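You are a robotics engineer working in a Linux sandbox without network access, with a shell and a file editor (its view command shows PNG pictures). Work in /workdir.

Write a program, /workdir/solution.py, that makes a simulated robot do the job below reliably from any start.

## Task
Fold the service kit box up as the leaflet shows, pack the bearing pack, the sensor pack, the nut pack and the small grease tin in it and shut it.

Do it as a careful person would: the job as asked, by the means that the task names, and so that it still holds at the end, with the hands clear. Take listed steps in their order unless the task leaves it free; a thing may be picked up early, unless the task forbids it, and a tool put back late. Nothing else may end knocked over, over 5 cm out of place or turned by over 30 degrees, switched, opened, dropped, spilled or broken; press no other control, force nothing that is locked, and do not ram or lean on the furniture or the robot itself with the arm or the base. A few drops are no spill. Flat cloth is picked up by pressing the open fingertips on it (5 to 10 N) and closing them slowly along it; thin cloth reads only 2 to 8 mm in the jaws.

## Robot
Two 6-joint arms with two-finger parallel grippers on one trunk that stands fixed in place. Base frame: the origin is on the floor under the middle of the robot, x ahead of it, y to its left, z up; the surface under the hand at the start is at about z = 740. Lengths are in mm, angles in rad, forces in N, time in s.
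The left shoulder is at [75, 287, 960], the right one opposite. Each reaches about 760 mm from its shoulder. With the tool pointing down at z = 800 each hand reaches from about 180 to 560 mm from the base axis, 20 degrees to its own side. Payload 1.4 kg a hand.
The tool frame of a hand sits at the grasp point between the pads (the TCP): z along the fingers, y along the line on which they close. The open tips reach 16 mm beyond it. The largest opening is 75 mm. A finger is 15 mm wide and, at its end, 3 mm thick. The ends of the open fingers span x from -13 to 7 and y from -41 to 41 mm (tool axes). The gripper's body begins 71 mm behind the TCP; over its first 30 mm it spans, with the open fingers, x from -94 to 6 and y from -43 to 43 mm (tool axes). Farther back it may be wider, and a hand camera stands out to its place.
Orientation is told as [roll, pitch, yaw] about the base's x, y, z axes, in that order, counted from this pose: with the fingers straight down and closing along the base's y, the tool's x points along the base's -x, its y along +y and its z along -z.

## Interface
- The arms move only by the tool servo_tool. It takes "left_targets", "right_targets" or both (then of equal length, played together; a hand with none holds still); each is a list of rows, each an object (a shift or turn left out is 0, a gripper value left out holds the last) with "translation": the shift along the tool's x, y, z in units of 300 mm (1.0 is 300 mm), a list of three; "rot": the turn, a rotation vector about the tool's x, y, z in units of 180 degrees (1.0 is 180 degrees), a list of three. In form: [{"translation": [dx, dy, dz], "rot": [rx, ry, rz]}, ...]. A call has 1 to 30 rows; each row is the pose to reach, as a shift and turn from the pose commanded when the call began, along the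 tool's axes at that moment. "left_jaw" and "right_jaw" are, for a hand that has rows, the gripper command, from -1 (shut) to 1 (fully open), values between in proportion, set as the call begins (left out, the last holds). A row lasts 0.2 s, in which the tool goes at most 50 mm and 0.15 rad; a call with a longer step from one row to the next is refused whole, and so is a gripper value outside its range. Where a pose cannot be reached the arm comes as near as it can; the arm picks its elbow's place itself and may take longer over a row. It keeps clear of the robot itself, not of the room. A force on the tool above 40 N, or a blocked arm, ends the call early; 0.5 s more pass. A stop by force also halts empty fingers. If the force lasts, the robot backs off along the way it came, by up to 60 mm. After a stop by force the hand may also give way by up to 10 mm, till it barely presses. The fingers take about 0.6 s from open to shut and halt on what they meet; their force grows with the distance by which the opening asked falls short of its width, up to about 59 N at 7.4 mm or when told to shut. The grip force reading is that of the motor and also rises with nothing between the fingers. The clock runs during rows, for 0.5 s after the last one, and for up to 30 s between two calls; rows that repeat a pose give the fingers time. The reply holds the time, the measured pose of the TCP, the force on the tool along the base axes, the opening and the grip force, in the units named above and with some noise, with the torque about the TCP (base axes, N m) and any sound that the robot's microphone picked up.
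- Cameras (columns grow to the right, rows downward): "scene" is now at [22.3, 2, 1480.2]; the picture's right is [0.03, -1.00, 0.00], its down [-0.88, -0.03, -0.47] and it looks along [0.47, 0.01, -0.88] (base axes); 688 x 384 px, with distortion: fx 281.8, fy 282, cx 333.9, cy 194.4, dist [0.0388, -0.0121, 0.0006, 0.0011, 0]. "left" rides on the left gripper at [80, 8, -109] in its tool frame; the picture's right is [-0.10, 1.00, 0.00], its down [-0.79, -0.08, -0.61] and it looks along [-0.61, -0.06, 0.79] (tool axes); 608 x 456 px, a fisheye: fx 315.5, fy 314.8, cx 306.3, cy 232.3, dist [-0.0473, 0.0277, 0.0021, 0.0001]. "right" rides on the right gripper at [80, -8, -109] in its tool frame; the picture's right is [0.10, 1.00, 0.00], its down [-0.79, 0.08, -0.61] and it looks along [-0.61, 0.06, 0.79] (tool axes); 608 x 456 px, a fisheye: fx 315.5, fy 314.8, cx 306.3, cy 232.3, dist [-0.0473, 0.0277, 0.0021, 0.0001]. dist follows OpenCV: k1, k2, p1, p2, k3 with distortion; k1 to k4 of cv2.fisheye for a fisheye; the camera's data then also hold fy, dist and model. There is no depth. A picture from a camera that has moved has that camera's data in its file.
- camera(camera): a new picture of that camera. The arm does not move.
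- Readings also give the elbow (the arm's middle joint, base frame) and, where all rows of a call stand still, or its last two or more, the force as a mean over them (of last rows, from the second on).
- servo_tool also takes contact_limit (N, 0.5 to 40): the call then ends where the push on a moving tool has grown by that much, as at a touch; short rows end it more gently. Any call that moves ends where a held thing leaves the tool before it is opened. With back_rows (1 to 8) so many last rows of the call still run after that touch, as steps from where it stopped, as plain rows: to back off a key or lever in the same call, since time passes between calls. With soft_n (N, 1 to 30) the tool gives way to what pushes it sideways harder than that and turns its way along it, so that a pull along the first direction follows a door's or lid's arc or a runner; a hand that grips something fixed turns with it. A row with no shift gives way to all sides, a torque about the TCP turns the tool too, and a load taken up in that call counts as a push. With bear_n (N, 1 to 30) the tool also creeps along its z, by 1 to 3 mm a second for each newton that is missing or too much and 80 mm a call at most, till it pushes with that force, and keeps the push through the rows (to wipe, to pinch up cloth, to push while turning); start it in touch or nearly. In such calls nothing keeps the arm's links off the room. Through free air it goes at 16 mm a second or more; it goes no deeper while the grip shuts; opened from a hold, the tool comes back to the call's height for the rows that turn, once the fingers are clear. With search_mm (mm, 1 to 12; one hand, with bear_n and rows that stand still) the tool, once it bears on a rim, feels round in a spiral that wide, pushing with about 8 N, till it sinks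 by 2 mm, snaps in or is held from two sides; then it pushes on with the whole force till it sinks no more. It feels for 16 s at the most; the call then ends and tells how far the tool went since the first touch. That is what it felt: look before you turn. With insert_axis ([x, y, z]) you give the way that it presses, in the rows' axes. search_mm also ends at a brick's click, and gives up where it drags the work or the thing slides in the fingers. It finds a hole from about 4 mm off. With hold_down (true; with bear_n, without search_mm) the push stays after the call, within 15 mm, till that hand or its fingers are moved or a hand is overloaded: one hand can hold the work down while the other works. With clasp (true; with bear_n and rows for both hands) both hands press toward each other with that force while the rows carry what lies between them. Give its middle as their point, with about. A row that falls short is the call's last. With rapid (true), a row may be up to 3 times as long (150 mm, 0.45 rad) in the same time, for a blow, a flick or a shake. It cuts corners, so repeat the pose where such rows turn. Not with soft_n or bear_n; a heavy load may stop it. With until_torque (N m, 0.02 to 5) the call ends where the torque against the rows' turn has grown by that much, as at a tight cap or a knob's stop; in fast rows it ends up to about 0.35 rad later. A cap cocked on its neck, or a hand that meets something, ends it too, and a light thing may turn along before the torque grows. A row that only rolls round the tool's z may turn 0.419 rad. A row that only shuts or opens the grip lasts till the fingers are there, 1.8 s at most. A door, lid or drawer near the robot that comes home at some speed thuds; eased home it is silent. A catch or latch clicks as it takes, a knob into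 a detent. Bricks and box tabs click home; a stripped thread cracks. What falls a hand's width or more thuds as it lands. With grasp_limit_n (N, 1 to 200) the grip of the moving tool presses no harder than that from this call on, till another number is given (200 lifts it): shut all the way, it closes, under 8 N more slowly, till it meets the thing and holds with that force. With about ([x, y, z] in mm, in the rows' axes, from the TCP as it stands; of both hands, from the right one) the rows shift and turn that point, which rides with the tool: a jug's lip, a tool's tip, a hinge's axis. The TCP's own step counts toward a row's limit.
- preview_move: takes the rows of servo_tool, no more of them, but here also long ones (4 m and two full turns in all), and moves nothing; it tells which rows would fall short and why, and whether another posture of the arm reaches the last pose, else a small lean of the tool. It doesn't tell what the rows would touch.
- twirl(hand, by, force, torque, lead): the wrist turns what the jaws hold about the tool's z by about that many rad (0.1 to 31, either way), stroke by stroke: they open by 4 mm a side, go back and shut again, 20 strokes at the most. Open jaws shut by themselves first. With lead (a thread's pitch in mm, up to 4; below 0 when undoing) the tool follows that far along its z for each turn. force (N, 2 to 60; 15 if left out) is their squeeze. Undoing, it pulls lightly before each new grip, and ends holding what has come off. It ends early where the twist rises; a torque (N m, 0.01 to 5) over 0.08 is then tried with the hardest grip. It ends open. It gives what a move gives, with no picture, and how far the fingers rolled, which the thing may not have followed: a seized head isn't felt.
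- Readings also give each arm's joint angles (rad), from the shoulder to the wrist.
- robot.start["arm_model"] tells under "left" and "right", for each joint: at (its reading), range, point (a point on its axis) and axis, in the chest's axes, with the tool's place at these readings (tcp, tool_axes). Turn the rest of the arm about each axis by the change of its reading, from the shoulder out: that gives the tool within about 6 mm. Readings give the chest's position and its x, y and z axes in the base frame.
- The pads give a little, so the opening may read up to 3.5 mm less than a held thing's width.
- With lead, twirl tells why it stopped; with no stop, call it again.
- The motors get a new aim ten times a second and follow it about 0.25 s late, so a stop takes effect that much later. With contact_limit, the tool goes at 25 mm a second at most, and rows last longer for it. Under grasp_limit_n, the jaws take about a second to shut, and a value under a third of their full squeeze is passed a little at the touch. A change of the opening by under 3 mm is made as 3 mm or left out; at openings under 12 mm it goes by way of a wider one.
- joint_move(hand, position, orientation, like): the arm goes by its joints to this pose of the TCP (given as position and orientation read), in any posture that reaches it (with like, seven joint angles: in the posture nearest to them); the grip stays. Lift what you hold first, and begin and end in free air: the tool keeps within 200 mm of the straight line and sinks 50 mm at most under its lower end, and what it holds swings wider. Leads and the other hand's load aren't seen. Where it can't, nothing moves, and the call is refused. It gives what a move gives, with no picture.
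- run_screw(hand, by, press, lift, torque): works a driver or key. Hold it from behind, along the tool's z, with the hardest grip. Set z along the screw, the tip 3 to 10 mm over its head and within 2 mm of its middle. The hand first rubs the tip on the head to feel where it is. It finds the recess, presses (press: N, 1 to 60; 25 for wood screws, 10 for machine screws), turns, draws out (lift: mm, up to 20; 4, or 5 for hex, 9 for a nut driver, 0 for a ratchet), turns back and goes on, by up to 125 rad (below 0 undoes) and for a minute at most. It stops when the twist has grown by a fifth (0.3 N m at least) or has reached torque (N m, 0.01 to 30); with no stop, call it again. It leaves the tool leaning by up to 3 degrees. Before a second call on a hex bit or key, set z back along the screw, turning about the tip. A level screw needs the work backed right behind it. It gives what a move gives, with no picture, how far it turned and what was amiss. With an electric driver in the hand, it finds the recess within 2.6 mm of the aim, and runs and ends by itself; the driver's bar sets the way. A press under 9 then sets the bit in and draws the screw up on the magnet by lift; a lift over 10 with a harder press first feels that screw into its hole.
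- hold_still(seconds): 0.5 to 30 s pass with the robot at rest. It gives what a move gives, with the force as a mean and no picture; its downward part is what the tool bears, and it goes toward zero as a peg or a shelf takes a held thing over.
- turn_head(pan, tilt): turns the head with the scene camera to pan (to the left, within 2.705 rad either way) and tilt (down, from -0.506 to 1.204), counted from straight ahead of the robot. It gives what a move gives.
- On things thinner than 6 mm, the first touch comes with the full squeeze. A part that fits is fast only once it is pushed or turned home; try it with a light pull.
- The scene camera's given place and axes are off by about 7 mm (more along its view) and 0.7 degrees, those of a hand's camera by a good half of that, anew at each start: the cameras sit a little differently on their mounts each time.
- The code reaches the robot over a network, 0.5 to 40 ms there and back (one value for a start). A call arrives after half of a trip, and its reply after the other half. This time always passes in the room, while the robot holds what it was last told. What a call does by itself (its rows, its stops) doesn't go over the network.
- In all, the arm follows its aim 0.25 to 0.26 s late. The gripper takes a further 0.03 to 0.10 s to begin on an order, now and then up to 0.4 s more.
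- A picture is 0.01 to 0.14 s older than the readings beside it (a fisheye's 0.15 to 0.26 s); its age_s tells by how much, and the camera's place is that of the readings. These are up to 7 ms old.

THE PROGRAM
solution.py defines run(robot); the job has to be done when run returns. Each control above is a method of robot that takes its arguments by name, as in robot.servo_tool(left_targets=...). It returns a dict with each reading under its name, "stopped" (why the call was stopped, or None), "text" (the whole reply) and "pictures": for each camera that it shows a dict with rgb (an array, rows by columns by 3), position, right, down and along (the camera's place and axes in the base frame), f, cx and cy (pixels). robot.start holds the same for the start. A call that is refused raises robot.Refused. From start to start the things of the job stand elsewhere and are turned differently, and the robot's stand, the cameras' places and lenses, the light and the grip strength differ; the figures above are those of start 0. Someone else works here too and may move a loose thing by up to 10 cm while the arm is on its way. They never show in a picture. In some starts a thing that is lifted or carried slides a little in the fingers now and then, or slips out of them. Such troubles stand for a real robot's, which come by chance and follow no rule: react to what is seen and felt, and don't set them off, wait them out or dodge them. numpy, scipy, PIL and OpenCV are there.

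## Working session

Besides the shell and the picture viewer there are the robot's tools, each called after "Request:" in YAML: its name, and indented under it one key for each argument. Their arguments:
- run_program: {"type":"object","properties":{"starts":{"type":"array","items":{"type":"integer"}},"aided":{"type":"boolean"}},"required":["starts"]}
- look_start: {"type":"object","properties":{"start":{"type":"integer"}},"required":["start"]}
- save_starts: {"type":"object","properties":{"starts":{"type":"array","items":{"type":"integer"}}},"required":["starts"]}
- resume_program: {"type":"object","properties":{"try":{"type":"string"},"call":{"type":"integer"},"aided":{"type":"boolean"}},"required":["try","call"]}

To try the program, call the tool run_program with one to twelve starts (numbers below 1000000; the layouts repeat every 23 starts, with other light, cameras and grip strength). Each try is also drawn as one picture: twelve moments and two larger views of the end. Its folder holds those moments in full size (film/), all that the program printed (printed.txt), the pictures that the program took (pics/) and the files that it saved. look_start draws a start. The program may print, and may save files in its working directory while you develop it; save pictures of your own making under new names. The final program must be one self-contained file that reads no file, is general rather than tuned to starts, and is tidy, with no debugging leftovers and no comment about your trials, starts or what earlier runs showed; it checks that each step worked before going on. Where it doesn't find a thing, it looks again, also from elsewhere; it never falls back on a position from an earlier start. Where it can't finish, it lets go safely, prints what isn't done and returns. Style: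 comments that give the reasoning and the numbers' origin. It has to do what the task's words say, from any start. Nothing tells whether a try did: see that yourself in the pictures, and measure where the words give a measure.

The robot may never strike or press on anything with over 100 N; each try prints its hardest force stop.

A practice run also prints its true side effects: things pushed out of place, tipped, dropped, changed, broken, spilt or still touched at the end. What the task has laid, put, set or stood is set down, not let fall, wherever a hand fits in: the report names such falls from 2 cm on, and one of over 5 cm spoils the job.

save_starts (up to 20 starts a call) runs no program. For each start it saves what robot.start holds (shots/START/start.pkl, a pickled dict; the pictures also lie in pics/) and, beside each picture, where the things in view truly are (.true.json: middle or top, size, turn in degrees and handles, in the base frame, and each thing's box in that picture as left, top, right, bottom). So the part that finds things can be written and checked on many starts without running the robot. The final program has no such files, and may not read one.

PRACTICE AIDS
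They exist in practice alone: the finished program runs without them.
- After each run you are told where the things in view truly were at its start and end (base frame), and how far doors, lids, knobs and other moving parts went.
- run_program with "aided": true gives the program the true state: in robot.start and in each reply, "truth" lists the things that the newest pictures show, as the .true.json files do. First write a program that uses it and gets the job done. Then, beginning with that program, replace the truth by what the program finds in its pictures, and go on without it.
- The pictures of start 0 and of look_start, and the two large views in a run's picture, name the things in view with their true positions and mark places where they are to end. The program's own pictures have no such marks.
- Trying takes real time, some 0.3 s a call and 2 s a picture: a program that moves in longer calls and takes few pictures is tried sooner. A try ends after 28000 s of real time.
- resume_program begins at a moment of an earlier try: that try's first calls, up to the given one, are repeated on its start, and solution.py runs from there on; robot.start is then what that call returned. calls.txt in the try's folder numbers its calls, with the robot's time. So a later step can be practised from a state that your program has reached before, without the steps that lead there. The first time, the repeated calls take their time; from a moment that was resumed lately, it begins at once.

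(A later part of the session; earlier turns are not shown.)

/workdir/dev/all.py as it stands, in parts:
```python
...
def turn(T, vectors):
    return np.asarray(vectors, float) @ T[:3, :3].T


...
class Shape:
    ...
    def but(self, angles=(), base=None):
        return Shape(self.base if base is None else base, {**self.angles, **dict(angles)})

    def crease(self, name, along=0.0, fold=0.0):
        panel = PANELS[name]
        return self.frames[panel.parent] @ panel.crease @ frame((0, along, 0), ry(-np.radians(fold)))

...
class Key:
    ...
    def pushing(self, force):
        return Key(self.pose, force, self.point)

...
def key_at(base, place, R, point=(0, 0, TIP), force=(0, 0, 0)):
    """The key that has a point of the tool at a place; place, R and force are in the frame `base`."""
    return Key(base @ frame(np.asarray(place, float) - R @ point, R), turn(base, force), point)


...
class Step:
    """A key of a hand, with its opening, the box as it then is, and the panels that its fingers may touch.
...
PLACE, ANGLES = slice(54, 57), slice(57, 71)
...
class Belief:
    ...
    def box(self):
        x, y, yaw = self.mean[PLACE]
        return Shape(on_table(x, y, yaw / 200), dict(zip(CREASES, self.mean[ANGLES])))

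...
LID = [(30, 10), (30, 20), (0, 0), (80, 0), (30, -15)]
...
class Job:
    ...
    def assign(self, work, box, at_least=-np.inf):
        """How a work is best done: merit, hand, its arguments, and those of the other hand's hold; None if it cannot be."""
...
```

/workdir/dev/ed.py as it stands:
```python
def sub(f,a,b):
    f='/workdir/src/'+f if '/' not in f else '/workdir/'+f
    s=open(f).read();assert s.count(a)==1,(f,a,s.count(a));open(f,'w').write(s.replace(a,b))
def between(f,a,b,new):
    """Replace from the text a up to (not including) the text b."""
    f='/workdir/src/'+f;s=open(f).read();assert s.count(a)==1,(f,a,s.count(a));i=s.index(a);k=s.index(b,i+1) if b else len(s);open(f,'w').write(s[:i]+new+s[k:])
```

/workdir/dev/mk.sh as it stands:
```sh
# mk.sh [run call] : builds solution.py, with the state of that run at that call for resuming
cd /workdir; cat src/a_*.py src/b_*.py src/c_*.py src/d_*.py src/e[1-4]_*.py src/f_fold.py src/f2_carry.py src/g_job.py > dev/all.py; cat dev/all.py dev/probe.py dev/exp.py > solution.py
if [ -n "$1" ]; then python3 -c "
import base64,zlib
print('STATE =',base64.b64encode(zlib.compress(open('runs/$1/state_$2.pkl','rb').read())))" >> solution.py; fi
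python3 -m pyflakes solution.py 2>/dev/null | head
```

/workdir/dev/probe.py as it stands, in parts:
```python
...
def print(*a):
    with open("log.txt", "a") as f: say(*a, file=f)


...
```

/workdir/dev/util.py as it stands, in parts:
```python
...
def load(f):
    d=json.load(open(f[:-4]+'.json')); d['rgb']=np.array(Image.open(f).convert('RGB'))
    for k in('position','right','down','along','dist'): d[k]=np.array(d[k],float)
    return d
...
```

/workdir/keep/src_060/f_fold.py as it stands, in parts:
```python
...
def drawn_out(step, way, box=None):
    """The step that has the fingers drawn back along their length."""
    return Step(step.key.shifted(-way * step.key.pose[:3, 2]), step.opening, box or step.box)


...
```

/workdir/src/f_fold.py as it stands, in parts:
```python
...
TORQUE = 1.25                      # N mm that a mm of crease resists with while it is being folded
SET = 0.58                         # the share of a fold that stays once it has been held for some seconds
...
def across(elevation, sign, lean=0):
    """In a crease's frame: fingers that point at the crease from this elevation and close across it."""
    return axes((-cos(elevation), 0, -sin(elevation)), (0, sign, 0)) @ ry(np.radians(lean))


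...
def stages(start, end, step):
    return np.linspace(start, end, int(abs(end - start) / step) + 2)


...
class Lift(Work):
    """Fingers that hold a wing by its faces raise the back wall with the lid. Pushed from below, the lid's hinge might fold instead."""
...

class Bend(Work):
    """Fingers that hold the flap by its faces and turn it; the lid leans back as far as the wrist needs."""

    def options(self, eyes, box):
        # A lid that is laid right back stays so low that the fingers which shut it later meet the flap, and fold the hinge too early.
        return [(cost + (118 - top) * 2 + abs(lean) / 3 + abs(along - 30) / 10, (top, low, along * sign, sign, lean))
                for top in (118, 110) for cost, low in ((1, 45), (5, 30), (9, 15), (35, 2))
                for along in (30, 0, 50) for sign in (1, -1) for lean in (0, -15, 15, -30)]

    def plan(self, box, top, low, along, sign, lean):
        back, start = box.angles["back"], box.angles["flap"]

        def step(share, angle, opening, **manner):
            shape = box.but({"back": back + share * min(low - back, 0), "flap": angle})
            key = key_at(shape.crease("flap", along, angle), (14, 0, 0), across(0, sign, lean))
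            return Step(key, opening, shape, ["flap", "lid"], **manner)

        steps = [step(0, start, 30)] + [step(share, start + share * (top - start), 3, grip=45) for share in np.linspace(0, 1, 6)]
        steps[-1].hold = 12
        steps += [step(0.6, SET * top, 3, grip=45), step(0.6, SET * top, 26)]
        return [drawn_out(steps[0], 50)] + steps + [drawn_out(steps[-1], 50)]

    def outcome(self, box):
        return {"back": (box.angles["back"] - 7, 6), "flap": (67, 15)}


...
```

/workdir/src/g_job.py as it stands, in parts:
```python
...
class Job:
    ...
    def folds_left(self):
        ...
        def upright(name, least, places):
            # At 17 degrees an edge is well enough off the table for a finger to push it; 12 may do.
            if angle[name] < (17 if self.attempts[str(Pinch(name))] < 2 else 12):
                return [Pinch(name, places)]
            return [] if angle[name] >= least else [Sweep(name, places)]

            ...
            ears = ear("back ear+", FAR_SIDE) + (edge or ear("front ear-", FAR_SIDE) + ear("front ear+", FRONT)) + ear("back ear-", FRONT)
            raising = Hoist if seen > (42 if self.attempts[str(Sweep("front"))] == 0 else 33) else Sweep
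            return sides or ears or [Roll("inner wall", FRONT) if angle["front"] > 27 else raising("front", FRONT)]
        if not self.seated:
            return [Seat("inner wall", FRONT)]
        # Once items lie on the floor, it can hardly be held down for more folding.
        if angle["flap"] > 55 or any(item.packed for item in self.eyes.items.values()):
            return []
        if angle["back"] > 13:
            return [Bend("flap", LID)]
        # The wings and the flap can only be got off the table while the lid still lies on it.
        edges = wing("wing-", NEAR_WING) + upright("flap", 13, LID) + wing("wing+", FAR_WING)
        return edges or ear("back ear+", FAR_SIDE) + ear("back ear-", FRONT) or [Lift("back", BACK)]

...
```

```bash
cd /workdir/dev; cat > _e.py <<'E'
from ed import *
sub('f_fold.py','''class Bend(Work):
''','''class Stand(Work):
    """The wrist cannot follow a wing all the way up: fingers that hold the flap lead the back wall on, till it stands at its ears."""
    spots = Lift.spots

    def options(self, eyes, box):
        return [(abs(bent) / 2 + abs(lean) / 3 + abs(along - 30) / 10, (bent, along * sign, sign, lean))
                for bent in (0, 20, -20) for along in (30, 0, 50) for sign in (1, -1) for lean in (0, -15, 15, -30, 30)]

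    def plan(self, box, bent, along, sign, lean):
        start, flap = box.angles["back"], box.angles["flap"]

        def step(angle, opening, pull=0, **manner):
            shape = box.but({"back": angle, "flap": flap + bent * (angle - start) / 90})
            key = key_at(shape.crease("flap", along, shape.angles["flap"]), (14, 0, 0), across(0, sign, lean))
            # The crease needs 1.2 N across the lid; twice that along it keeps the lid in line with the wall.
            return Step(key.pushing(turn(shape.crease("lid"), (2 * pull, 0, pull))), opening, shape, ["flap", "lid"], spin=15, **manner)

        steps = [step(start, 30), step(start, 3, grip=45)] + [step(angle, 3, 1.2, grip=45) for angle in stages(start, 90, 15)[1:]]
        steps[-1].exact, steps[-1].hold = True, 10
        steps += [step(angle, 3, grip=45) for angle in stages(90, SET * 90, 15)[1:]] + [step(SET * 90, 26)]
        return [drawn_out(steps[0], 50)] + steps + [drawn_out(steps[-1], 50)]

    def outcome(self, box):
        return {"back": (42, 12), "lid": (box.angles["lid"], 10), "flap": (box.angles["flap"], 8)}


class Bend(Work):
''')
E
python3 _e.py; cd ..; sh dev/mk.sh; cd dev; cat > _t8.py <<'E'
from why import *
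import re,glob
from multiprocessing import Pool
def one(d):
    call=int(re.search(r"== bend.*call (\d+)",open(d+'/log.txt').read()).group(1))
    j=load(d.split('/')[-1],call); t=time.time()
    c=j.assign(Stand("back",LID),j.eyes.box)
    b=j.eyes.box.but({"back":43})
    c2=j.assign(Bend("flap",LID),b)
    f=lambda c: c and (round(c[0]),c[1],c[2],c[3][0])
    return d[-3:],(j.eyes.belief.mean[PLACE]*(1,1,.2865)).round(),f(c),f(c2),round(time.time()-t)
for r in Pool(4).map(one,sorted(glob.glob('/workdir/runs/120_start*'))): print(*r)
E
nproc; timeout 550 python3 _t8.py
```

```text
2
124 [403.  12.  -8.] (29, 'left', (-20, 30, 1, -15), (-45, 25)) (34, 'left', (118, 15, 50, 1, 0), (-50, 35)) 41
125 [449.  -6.  -1.] (29, 'left', (-20, 30, 1, -15), (0, 25)) (36, 'left', (118, 15, 30, 1, 0), (-50, 35)) 28
126 [406.  24.  10.] (16, 'left', (-20, 0, 1, -15), (0, 25)) (36, 'left', (118, 15, 30, 1, 0), (50, -35)) 21
127 [405.  27.   9.] (15, 'left', (-20, 0, 1, -15), (0, -10)) (36, 'left', (118, 15, 30, 1, 0), (0, 35)) 18
128 [446.  86.  15.] (17, 'left', (-20, 0, 1, -15), (-45, -10)) (36, 'left', (118, 15, 30, 1, 0), (50, -35)) 15
129 [406.  26.   9.] (15, 'left', (-20, 0, 1, -15), (0, -10)) (36, 'left', (118, 15, 30, 1, 0), (50, 35)) 15
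130 [405.  48. -10.] (39, 'left', (0, 30, 1, -15), (-45, 25)) (30, 'left', (118, 15, 30, 1, -15), (50, -35)) 33
131 [409.  53.  -8.] (39, 'left', (0, 30, 1, -15), (0, 25)) (30, 'left', (118, 15, 30, 1, -15), (50, 35)) 30
132 [405.  28.  10.] (10, 'left', (-20, 0, 1, -15), (0, -10)) (36, 'left', (118, 15, 30, 1, 0), (0, 35)) 13
133 [405.  26.  10.] (19, 'left', (-20, 0, 1, -15), (0, 25)) (36, 'left', (118, 15, 30, 1, 0), (0, 35)) 12
134 [404.  50. -10.] (39, 'left', (0, 30, 1, -15), (0, 25)) (30, 'left', (118, 15, 30, 1, -15), (50, -35)) 19
135 [406.  49. -11.] (39, 'left', (0, 30, 1, -15), (-45, 25)) (34, 'left', (118, 30, 30, 1, -15), (0, -35)) 14
```

```bash
cd /workdir/dev; cat > _e.py <<'E'
from ed import *
sub('g_job.py','''        if angle["back"] > 13:
            return [Bend("flap", LID)]
''','''        if angle["back"] > 13:
            # Under the lid's weight, a back wall that has stood upright still keeps about 40 degrees.
            stood = angle["back"] > (35 if self.attempts[str(Stand("back"))] < 2 else 13)
            return [Bend("flap", LID) if stood else Stand("back", LID)]
''')
E
python3 _e.py; cd ..; sh dev/mk.sh 120_start126 675; tail -c 300 solution.py | cut -c1-100; cat dev/exp.py
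```

```text
YqE6JFfjDPJP5ymEQXcX+5ifo+PdDHUAN8RgzAmhRWrSIvGCDy+yjTGlKDne5nNb7iX2gS4wB/y/AHTAZZXry8GSsDSeHQ8jWPhK
STOP_AT = None
```

Request:
resume_program:
  try: "120_start126"
  call: 675
  aided: true

```text
start 126: the program ran to its end; ended at 1708 s after 226 calls; force stops 0; side effects: none; picture: runs/130_start126/film.png
truly, at the start (base frame, mm): service kit box middle [329.0, 133.0, 741.0], turned 5.0 degrees; bearing pack middle [429.0, -118.0, 749.0], turned -113.0 degrees; service kit box inside top [329.0, 134.0, 743.0], turned 5.0 degrees; sensor pack middle [558.0, -38.0, 749.0], turned 165.0 degrees; nut pack middle [518.0, -277.0, 749.0], turned -90.0 degrees; small grease tin middle [265.0, -197.0, 749.0], turned 132.0 degrees; service kit box front wall middle [338.0, 31.0, 741.0], turned to -0.0 degrees (shut 90.0, open 0.0); service kit box left side middle [212.0, 123.0, 741.0], turned to -0.0 degrees (shut 90.0, open 0.0); service kit box wall top middle [340.0, 2.0, 741.0], turned to -0.0 degrees (shut 90.0, open 0.0); service kit box left front ear middle [221.0, 20.0, 741.0], turned to -0.0 degrees (shut 90.0, open 0.0); service kit box back wall middle [320.0, 235.0, 741.0], turned to -0.0 degrees (shut 90.0, open 0.0); service kit box right side middle [446.0, 143.0, 741.0], turned to 0.0 degrees (shut 90.0, open 0.0); service kit box inner wall middle [343.0, -26.0, 741.0], turned to -0.0 degrees (shut 90.0, open 0.0); service kit box right front ear middle [454.0, 41.0, 741.0], turned to -0.0 degrees (shut 90.0, open 0.0); service kit box left back ear middle [204.0, 224.0, 741.0], turned to 0.0 degrees (shut 90.0, open 0.0); service kit box right back ear middle [437.0, 244.0, 741.0], turned to 0.0 degrees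 (shut 90.0, open 0.0)
truly, at the end (base frame, mm): service kit box middle [411.0, 21.0, 741.0], turned 10.0 degrees; service kit box inside top [411.0, 23.0, 743.0], turned 10.0 degrees; service kit box back wall middle [398.0, 98.0, 767.0], turned to 87.6 degrees (shut 90.0, open 0.0)
truly, parts that move: service kit box front wall turns from 90 (shut) to 0 (open) degrees: -0 at the start, -0.1 to 92.3 on the way, 89.4 at the end; service kit box left side turns from 90 (shut) to 0 (open) degrees: -0 at the start, -0 to 140.3 on the way, 89.6 at the end; service kit box wall top turns from 90 (shut) to 0 (open) degrees: -0 at the start, -0.2 to 90.3 on the way, 88.7 at the end; service kit box left front ear turns from 90 (shut) to 0 (open) degrees: -0 at the start, -8.7 to 149.5 on the way, 89.6 at the end; service kit box back wall turns from 90 (shut) to 0 (open) degrees: -0 at the start, -1.1 to 90.5 on the way, 87.6 at the end; service kit box right side turns from 90 (shut) to 0 (open) degrees: 0 at the start, 0 to 137.8 on the way, 89.6 at the end; service kit box inner wall turns from 90 (shut) to 0 (open) degrees: -0 at the start, -0 to 121.5 on the way, 90.5 at the end; service kit box right front ear turns from 90 (shut) to 0 (open) degrees: -0 at the start, -4.6 to 141.5 on the way, 89.6 at the end
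DONE
end call 901 1708s real 387s cpu 15s
```

```bash
cd /workdir; cut -c1-170 runs/130_start126/log.txt | grep -v "^--" | head -50
```

```text
== stand of the back: left 16 [-20, 0, 1, -15] (0, 25) call 675
held 1418s call 695 b=84 l=8 fl=5 be+=89 | l [ -3.6  77.7 207.4] want [  0.   78.3 209.1] F [-0.   0.5  0.4] w 2.0 59.7
  #3 r 1428s 100/103 d[-0.4  0.9 -0.3] e[-6 4 0] b=39?(39) l=-1? fl=23?(18)
  #4 l 1428s 134/140 d[ 0.1 -1.   0.2] e[-6 4 0] b=39(39) l=-1 fl=20(18)
== bend of the flap: left 36 [118, 15, 30, 1, 0] (50, -35) call 703
held 1467s call 719 fl=119 | l [-31.1 258.5  58.7] want [-30.  255.   59.8] F [-0.2  1.1  1. ] w 2.0 58.6
  #8 r 1476s 109/109 d[ 0.2 -0.6 -0.3] e[-5 4 1] b=23? fl=67?(68)
  #9 l 1476s 127/128 d[ 0.1 -0.1  0.5] e[-6 4 1] b=25 fl=66(68)
== carry bearing pack: right z [ 0.   0.3 -1. ] [ 414.9 -220.2] -> [364.2  50.8 743. ] call 727
  #11 r 1481s 3/54 LOST d[0. 0. 0.] e[-6 4 1]
grasp 1489s call 733  | r [ -30.6 -240.7    3. ] want [ -30.4 -240.9    3.6] F [0.2 0.2 0.9] w 39.8 12.1
down 1501s call 741  | r [-37.7  32.4   6.2] want [-34.   34.    5.6] F [ 0.3 -0.5  6.6] w 39.8 12.7
== carry sensor pack: right z [ 0.  -0.3 -1. ] [ 516.  -200.2] -> [443.5   7.9 743. ] call 745
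grasp 1518s call 752  | r [  76.6 -237.5    2.8] want [  73.6 -239.6    3.6] F [ 0.6 -0.3  1.6] w 35.0 12.8
down 1529s call 760  | r [ 36.9 -22.9   6. ] want [ 38.5 -22.    5.6] F [-1.1 -0.9  6.2] w 35.0 13.0
== carry nut pack: right z [ 0.  0. -1.] [ 514.  -270.9] -> [369.9  -4.4 743. ] call 764
grasp 1546s call 771  | r [  57.  -310.4    1.9] want [  56.7 -310.4    3.6] F [1.  0.6 1.2] w 39.5 13.3
down 1558s call 779  | r [-44.5 -24.7   4.6] want [-40.7 -22.    5.6] F [-0.5 -0.8  4.4] w 39.5 13.1
== carry small grease tin: right z [ 0.2  0.1 -1. ] [ 261.1 -191.8] -> [443.1  64.9 743. ] call 783
grasp 1574s call 788  | r [-176.4 -190.9    4.4] want [-179.8 -191.3    3.6] F [-0.9  0.5  5.7] w 42.0 14.9
down 1586s call 796  | r [41.9 33.9  5.7] want [44.5 34.9  5.6] F [-1.2 -1.   5.1] w 42.0 15.2
== shut of the lid: left 38 [1, 0] 0 call 799
in 1666s call 863 l=74 fl=104 be+=90 | r [  0.8 -62.9  72.8] want [ -0.  -61.9  73.9] F [-0.8 -2.1 -0.7] w 0.0 45.1
in 1673s call 870 l=81 fl=96 be+=89 | r [ -0.6 -64.3  62.5] want [ -0.  -63.2  64.2] F [-0.3 -2.  -0.2] w 0.0 45.6
in 1680s call 877 l=85 fl=94 be+=89 | r [ -0.7 -65.5  56.9] want [ -0.  -64.8  57.4] F [ 0.1 -2.2 -0.7] w 0.0 45.2
  #30 r 1686s 93/106 d[ 0.   0.7 -0.2] e[-6 4 0] fl=91?(89)
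  #31 r 1688s 117/119 d[-0.2  0.2 -0.1] e[-6 4 0] fl=91?(89)
  #32 r 1701s 68/68 d[0.3 0.4 0.1] e[-6 4 0] l=90?(93)
  #33 l 1701s 115/115 d[-1.6 -0.7 -0.2] e[-5 5 0] l=92(93)
```

```bash
cd /workdir; grep -n -A12 "^def leanings" src/*.py | cut -c1-190; grep -n -A10 "def crease" src/b_box.py | cut -c1-190; grep -n -A22 "def expect" src/e4_eyes.py | cut -c1-190;  awk '/def approach/,/def perform/' src/d_space.py; grep -l "forced\|FAKE" runs/12[1-6]*/solution.py; for r in runs/12[1-6]_*; do echo $r; tail -3 $r/log.txt | cut -c1-140; done
```

```text
src/d_space.py:258:def leanings(base, towards, tilt):
src/d_space.py-259-    """Tool orientations with their cost; free of cost is leaning the fingers by `tilt` degrees along `towards`."""
src/d_space.py-260-    wanted = unit(towards) * sin(tilt) - UP * cos(tilt)
src/d_space.py-261-    options = []
src/d_space.py-262-    for lean, count in ((0, 1), (15, 6), (30, 12), (45, 12)):
src/d_space.py-263-        for around in np.arange(count) * 360 / count:
src/d_space.py-264-            z = np.array([sin(lean) * cos(around), sin(lean) * sin(around), -cos(lean)])
src/d_space.py-265-            cost = np.degrees(np.arccos(np.clip(z @ wanted, -1, 1))) / 3
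src/d_space.py-266-            options += [(cost, base[:3, :3] @ axes(z, (cos(roll), sin(roll), 0))) for roll in range(0, 360, 45)]
src/d_space.py-267-    return options
92:    def crease(self, name, along=0.0, fold=0.0):
93-        panel = PANELS[name]
94-        return self.frames[panel.parent] @ panel.crease @ frame((0, along, 0), ry(-np.radians(fold)))
95-
96-    def corners(self, name):
97-        outline = PANELS[name].outline
98-        return apply(self.frames[name], np.column_stack([outline, np.full(len(outline), CARD / 2)]))
99-
100-    def lies_flat(self, name):
101-        return self.frames[name][2, 2] > cos(7) and self.corners(name)[:, 2].max() < TABLE + 20
102-
128:    def expect(self, angles, base=None):
129-        """The box has been touched: it may have shifted, and these creases are now at about (angle, spread).
130-
131-        With a spread over 5 the angle is in doubt and has to be searched for; 0 tells that a crease is locked for good.
132-        """
133-        self.pictures, self.untouched = [], self.box.angles
134-        self.belief.loosen(ANGLES, [2 * (self.box.angles[name] > 6 and name not in self.fixed) for name in CREASES])          # what lies flat stays flat
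135-        if base is not None:
136-            self.belief.assume(PLACE, (*base[:2, 3], 200 * np.arctan2(base[1, 0], base[0, 0])), 7)
137-        self.belief.loosen(PLACE, (3, 3, 5))
138-        for name, (angle, spread) in angles.items():
139-            self.belief.assume([ANGLES.start + CREASES.index(name)], angle, np.clip(spread, 1, 4))
140-            self.doubts.pop(name, None)
141-            self.fixed.discard(name)
142-            if spread > 5:
143-                self.doubts[name] = angle, spread
144-            elif not spread:
145-                self.fixed.add(name)
146-        self.box = self.belief.box()
147-
148-    def agrees(self, picture, belief, more_doubts=(), least=15):
149-        """Adopt the belief, fitted to the picture, if the outline is mostly there; None if under `least` points are in view.
150-
    def approach(self, hand, plan, arguments):
        """Go to where a plan begins and look: gives its steps for the box as the hand's own camera sees it."""
        before = self.eyes.box
        first = plan(before, *arguments)[0]
        self.travel(hand, first.key.pose, first.opening)
        self.confirm(hand, before.base)
        if max(abs(before.angles[name] - self.eyes.box.angles[name]) for name in CREASES) > 15:
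            raise Trouble("the box is not folded as it was")
        steps = plan(self.eyes.box, *arguments)
        steps[0].exact = True
        return steps

    def finds_box(self, hand, base):
        """Look with a hand's camera; True if the box is still about there."""
        self.eyes.glance(hand)
        if self.eyes.lost:
            # Seen from close by, one panel that is off its angle can spoil the whole fit.
            self.eyes.glance("scene")
        shift, angle = separation(base, self.eyes.box.base)
        return not self.eyes.lost and shift < 15 and angle < 0.1

    def confirm(self, hand, base):
        if not self.finds_box(hand, base):
            raise Trouble("the box is not where it was")

    def withdraw(self, hand, way=55):
        """Stop pressing, let go, and draw the fingers out along their length, or else upward."""
        key = self.arms.aim(hand).pushing((0, 0, 0))
        holds = self.arms.jaw[hand] < self.arms.opening(hand) - 1.5
        self.arms.move(jaws={hand: min(self.arms.opening(hand) + 16, 75)} if holds else None, rest=4 if holds else 0, **{hand: key})
        for shift in (-way * key.pose[:3, 2], way * UP, way * unit(shoulder(hand) + 300 * UP - key.pose[:3, 3])):
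            if self.arms.joints_for(hand, key.shifted(shift).pose)[1] > 0.02:
                return self.arms.move(**{hand: key.shifted(shift)})

    def perform(self, hand, steps):
runs/121_start133
  #27 r 1831s 126/128 d[-0.2  0.3 -0.1] e[-5 -2 0] fl=90?(90)
  #28 r 1844s 88/88 d[1.4 0.4 0. ] e[-6 -2 -0] l=90?(92)
  #29 l 1844s 106/107 d[-0.7 -0.4  0.5] e[-6 -2 -0] l=92(92)
runs/122_start133
down 2028s call 1035  | r [ -81.2 -297.7    2.5] want [ -79.7 -298.2    2.6] F [ 0.1 -0.1  3.7] w 41.8 10.1
-- carry call 1038 2030s real 413s box [404.6  27.6  10.3]
-- carry call 1038 2030s real 414s box [404.6  27.6  10.3]
runs/123_start133
  #58 l 2123s 14/14 d[0. 0. 0.] e[-3 -1 -0] b=86?(87) l=83?(82) fl=88?(93)
  #59 r 2132s 0/0 d[0. 0. 0.] e[-3 -1 -0] b=86?(87) l=83?(82) fl=88?(93)
-- advance call 1186 2132s real 688s box [413.   11.2   8.9]
runs/124_start133
  #21 r 1695s 10/23 LOST d[0. 0. 0.] e[-4 -1 1]
grasp 1704s call 849  | r [  90.2 -225.4    2.7] want [  89.  -225.9    3.6] F [1.2 0.7 1.2] w 41.9 10.2
down 1716s call 857  | r [-47.1 -23.1   5.1] want [-42.5 -22.    5.6] F [0.4 0.7 6.4] w 41.9 10.7
runs/125_start0
runs/126_start131
== sweep of the side+: left 12 [0, [0.3, 0.0, -1.0]] (0, -158) call 95
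  #12 r 266s 100/111 d[-1.7  1.4  0.2] e[-5 -4 -1] s+=80?(82)
  #13 l 266s 82/86 d[ 1.7 -1.1 -0.1] e[-6 -3 -1] s+=83(82)tail: cannot open 'runs/125_start0/log.txt' for reading: No such file or directory
```

```bash
cd /workdir; tail -22 runs/123_start133/log.txt | cut -c1-200; ls runs/123_start133/state_*; tail -2 runs/123_start133/calls.txt
```

```text
  #44 r 1992s 116/117 d[ 0.4 -0.3 -0.2] e[-4 -3 -0] fl=92?(97)
shut of the lid: the left hand is held up
  #45 r 2003s 98/99 d[-1.   0.1 -0.1] e[-3 -3 -0] b=49? l=47?(47) fl=67?(71)
  #46 l 2003s 0/0 d[0. 0. 0.] e[-3 -3 -0] b=48 l=49(47) fl=67(71)
-- advance call 1096 2003s real 529s box [407.8  24.4   9.8]
== shut of the lid: left 34 [1, -12] 0 call 1096
  #47 r 2006s 109/118 d[ 0.8 -1.2 -0.1] e[-4 -2 -0] fl=70?(71)
  #48 l 2015s 49/52 d[ 1.1 -0.5 -0.2] e[-4 -2 0] fl=71
in 2063s call 1144 l=75 fl=101 | r [ -0.5 -62.8  72.6] want [ -0.  -61.9  73.9] F [ 0.1 -1.7 -0.4] w 0.0 45.9
in 2070s call 1151 l=78 fl=101 | r [  0.3 -64.3  62.7] want [  0.  -63.2  64.2] F [-0.5 -2.3 -0.2] w 0.0 46.4
in 2074s call 1155 l=78 fl=102 | r [ -0.2 -66.5  56.1] want [ -0.  -64.8  57.4] F [-0.7 -3.   0.1] w 0.0 46.0
  #51 r 2079s 107/110 d[-0.   2.1  0.3] e[-3 -3 -0] fl=92?(97)
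  #52 r 2081s 125/125 d[ 0.2 -0.4 -0.3] e[-3 -3 -0] fl=92?(97)
shut of the lid: the left hand is held up
  #53 r 2097s 83/83 d[ 0.4 15.1 -0.1] e[0 -2 -1] b=88?(87) l=80?(82) fl=97?(93)
  #54 l 2097s 24/24 d[ 1.  -0.2  0.4] e[-0 -2 -1] b=86?(87) l=82?(82) fl=88?(93)
  #55 s 2097s 57/57 e[-3 -1 -0] b=87?(87) l=82?(82) fl=88?(93)
  #56 l 2104s 12/12 d[0. 0. 0.] e[-3 -1 -0] b=86?(87) l=83?(82) fl=94?(93)
  #57 r 2116s 26/26 d[ 1.3  1.1 -0.5] e[-3 -1 -0] b=86?(87) l=83?(82) fl=88?(93)
  #58 l 2123s 14/14 d[0. 0. 0.] e[-3 -1 -0] b=86?(87) l=83?(82) fl=88?(93)
  #59 r 2132s 0/0 d[0. 0. 0.] e[-3 -1 -0] b=86?(87) l=83?(82) fl=88?(93)
-- advance call 1186 2132s real 688s box [413.   11.2   8.9]
runs/123_start133/state_1021.pkl
runs/123_start133/state_1096.pkl
runs/123_start133/state_1186.pkl
runs/123_start133/state_746.pkl
runs/123_start133/state_765.pkl
runs/123_start133/state_784.pkl
runs/123_start133/state_796.pkl
runs/123_start133/state_810.pkl
runs/123_start133/state_829.pkl
runs/123_start133/state_849.pkl
runs/123_start133/state_938.pkl
1185 2131.5 s servo_tool
1186 2131.5 s camera
```

```bash
cd /workdir/dev; cat > _e.py <<'E'
from ed import *
between('f_fold.py','class Stand(Work):','class Bend(Work):','''class Stand(Work):
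    """The wrist cannot follow a wing all the way up: fingers that hold the flap lead the back wall on, till it is upright."""
    spots = Lift.spots

    def options(self, eyes, box):
        # Bending the flap backward spares the wrist; up to 30 degrees, it springs back.
        return [(backward / 3 + abs(lean) / 3 + abs(along - 30) / 10, (backward, along * sign, sign, lean))
                for backward in (0, 15, 30) for along in (30, 0, 50) for sign in (1, -1) for lean in (0, -15, 15, -30)]

    def plan(self, box, backward, along, sign, lean):
        start, lid, flap = (box.angles[name] for name in ("back", "lid", "flap"))

        def step(angle, opening, pull=0, **manner):
            # The lid's hinge gives by some 8 degrees before the wall's crease yields.
            share = (angle - start) / (90 - start)
            shape = box.but({"back": angle, "lid": lid + 8 * share, "flap": flap - backward * share})
            key = key_at(shape.crease("flap", along, shape.angles["flap"]), (14, 0, 0), across(0, sign, lean))
            return Step(key.pushing(turn(shape.crease("lid"), (2 * pull, 0, pull))), opening, shape, ["flap", "lid"], spin=15, **manner)

        # By TORQUE, the crease needs 1.2 N across the lid; twice that along it keeps the lid in line with the wall.
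        steps = [step(start, 30), step(start, 3, grip=45)] + [step(angle, 3, 1.2, grip=45) for angle in stages(start, 90, 15)[1:]]
        steps[-1].exact, steps[-1].hold = True, 10
        steps += [step(angle, 3, grip=45) for angle in stages(90, SET * 90, 15)[1:]] + [step(SET * 90, 26)]
        return [drawn_out(steps[0], 50)] + steps + [drawn_out(steps[-1], 50)]

    def outcome(self, box):
        return {"back": (41, 12), "lid": (box.angles["lid"], 10), "flap": (box.angles["flap"], 8)}


''')
sub('g_job.py','''            # Under the lid's weight, a back wall that has stood upright still keeps about 40 degrees.
            stood = angle["back"] > (35 if self.attempts[str(Stand("back"))] < 2 else 13)
''','''            # Under the lid's weight, a back wall that has stood upright keeps about 40 degrees. Only the shut lid holds it.
            stood = self.attempts[str(Stand("back"))] >= (1 if angle["back"] > 33 else 2)
''')
E
python3 _e.py; grep -c "class Bend" ../src/f_fold.py; cd ..; sh dev/mk.sh; cd dev; sed -i 's/c2=j.assign(Bend("flap",LID),b)/c2=None/; s/Pool(4)/Pool(2)/' _t8.py; timeout 550 python3 _t8.py
```

```text
1
124 [403.  12.  -8.] (29, 'left', (30, 30, 1, -15), (0, 25)) None 6
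125 [449.  -6.  -1.] (29, 'left', (30, 30, 1, -15), (0, 25)) None 5
126 [406.  24.  10.] (22, 'left', (30, 0, 1, -15), (0, 25)) None 6
127 [405.  27.   9.] (17, 'left', (30, 30, 1, 0), (0, -10)) None 5
128 [446.  86.  15.] (19, 'left', (30, 30, 1, 0), (0, 25)) None 5
129 [406.  26.   9.] (22, 'left', (30, 30, 1, 0), (0, -10)) None 5
130 [405.  48. -10.] (34, 'left', (15, 30, 1, -15), (0, 25)) None 5
131 [409.  53.  -8.] (34, 'left', (15, 30, 1, -15), (0, 25)) None 5
132 [405.  28.  10.] (13, 'left', (30, 0, 1, -15), (0, 25)) None 6
133 [405.  26.  10.] (21, 'left', (30, 0, 1, -15), (0, 25)) None 6
134 [404.  50. -10.] (34, 'left', (15, 30, 1, -15), (0, 25)) None 10
135 [406.  49. -11.] (34, 'left', (15, 30, 1, -15), (-45, 25)) None 3
```

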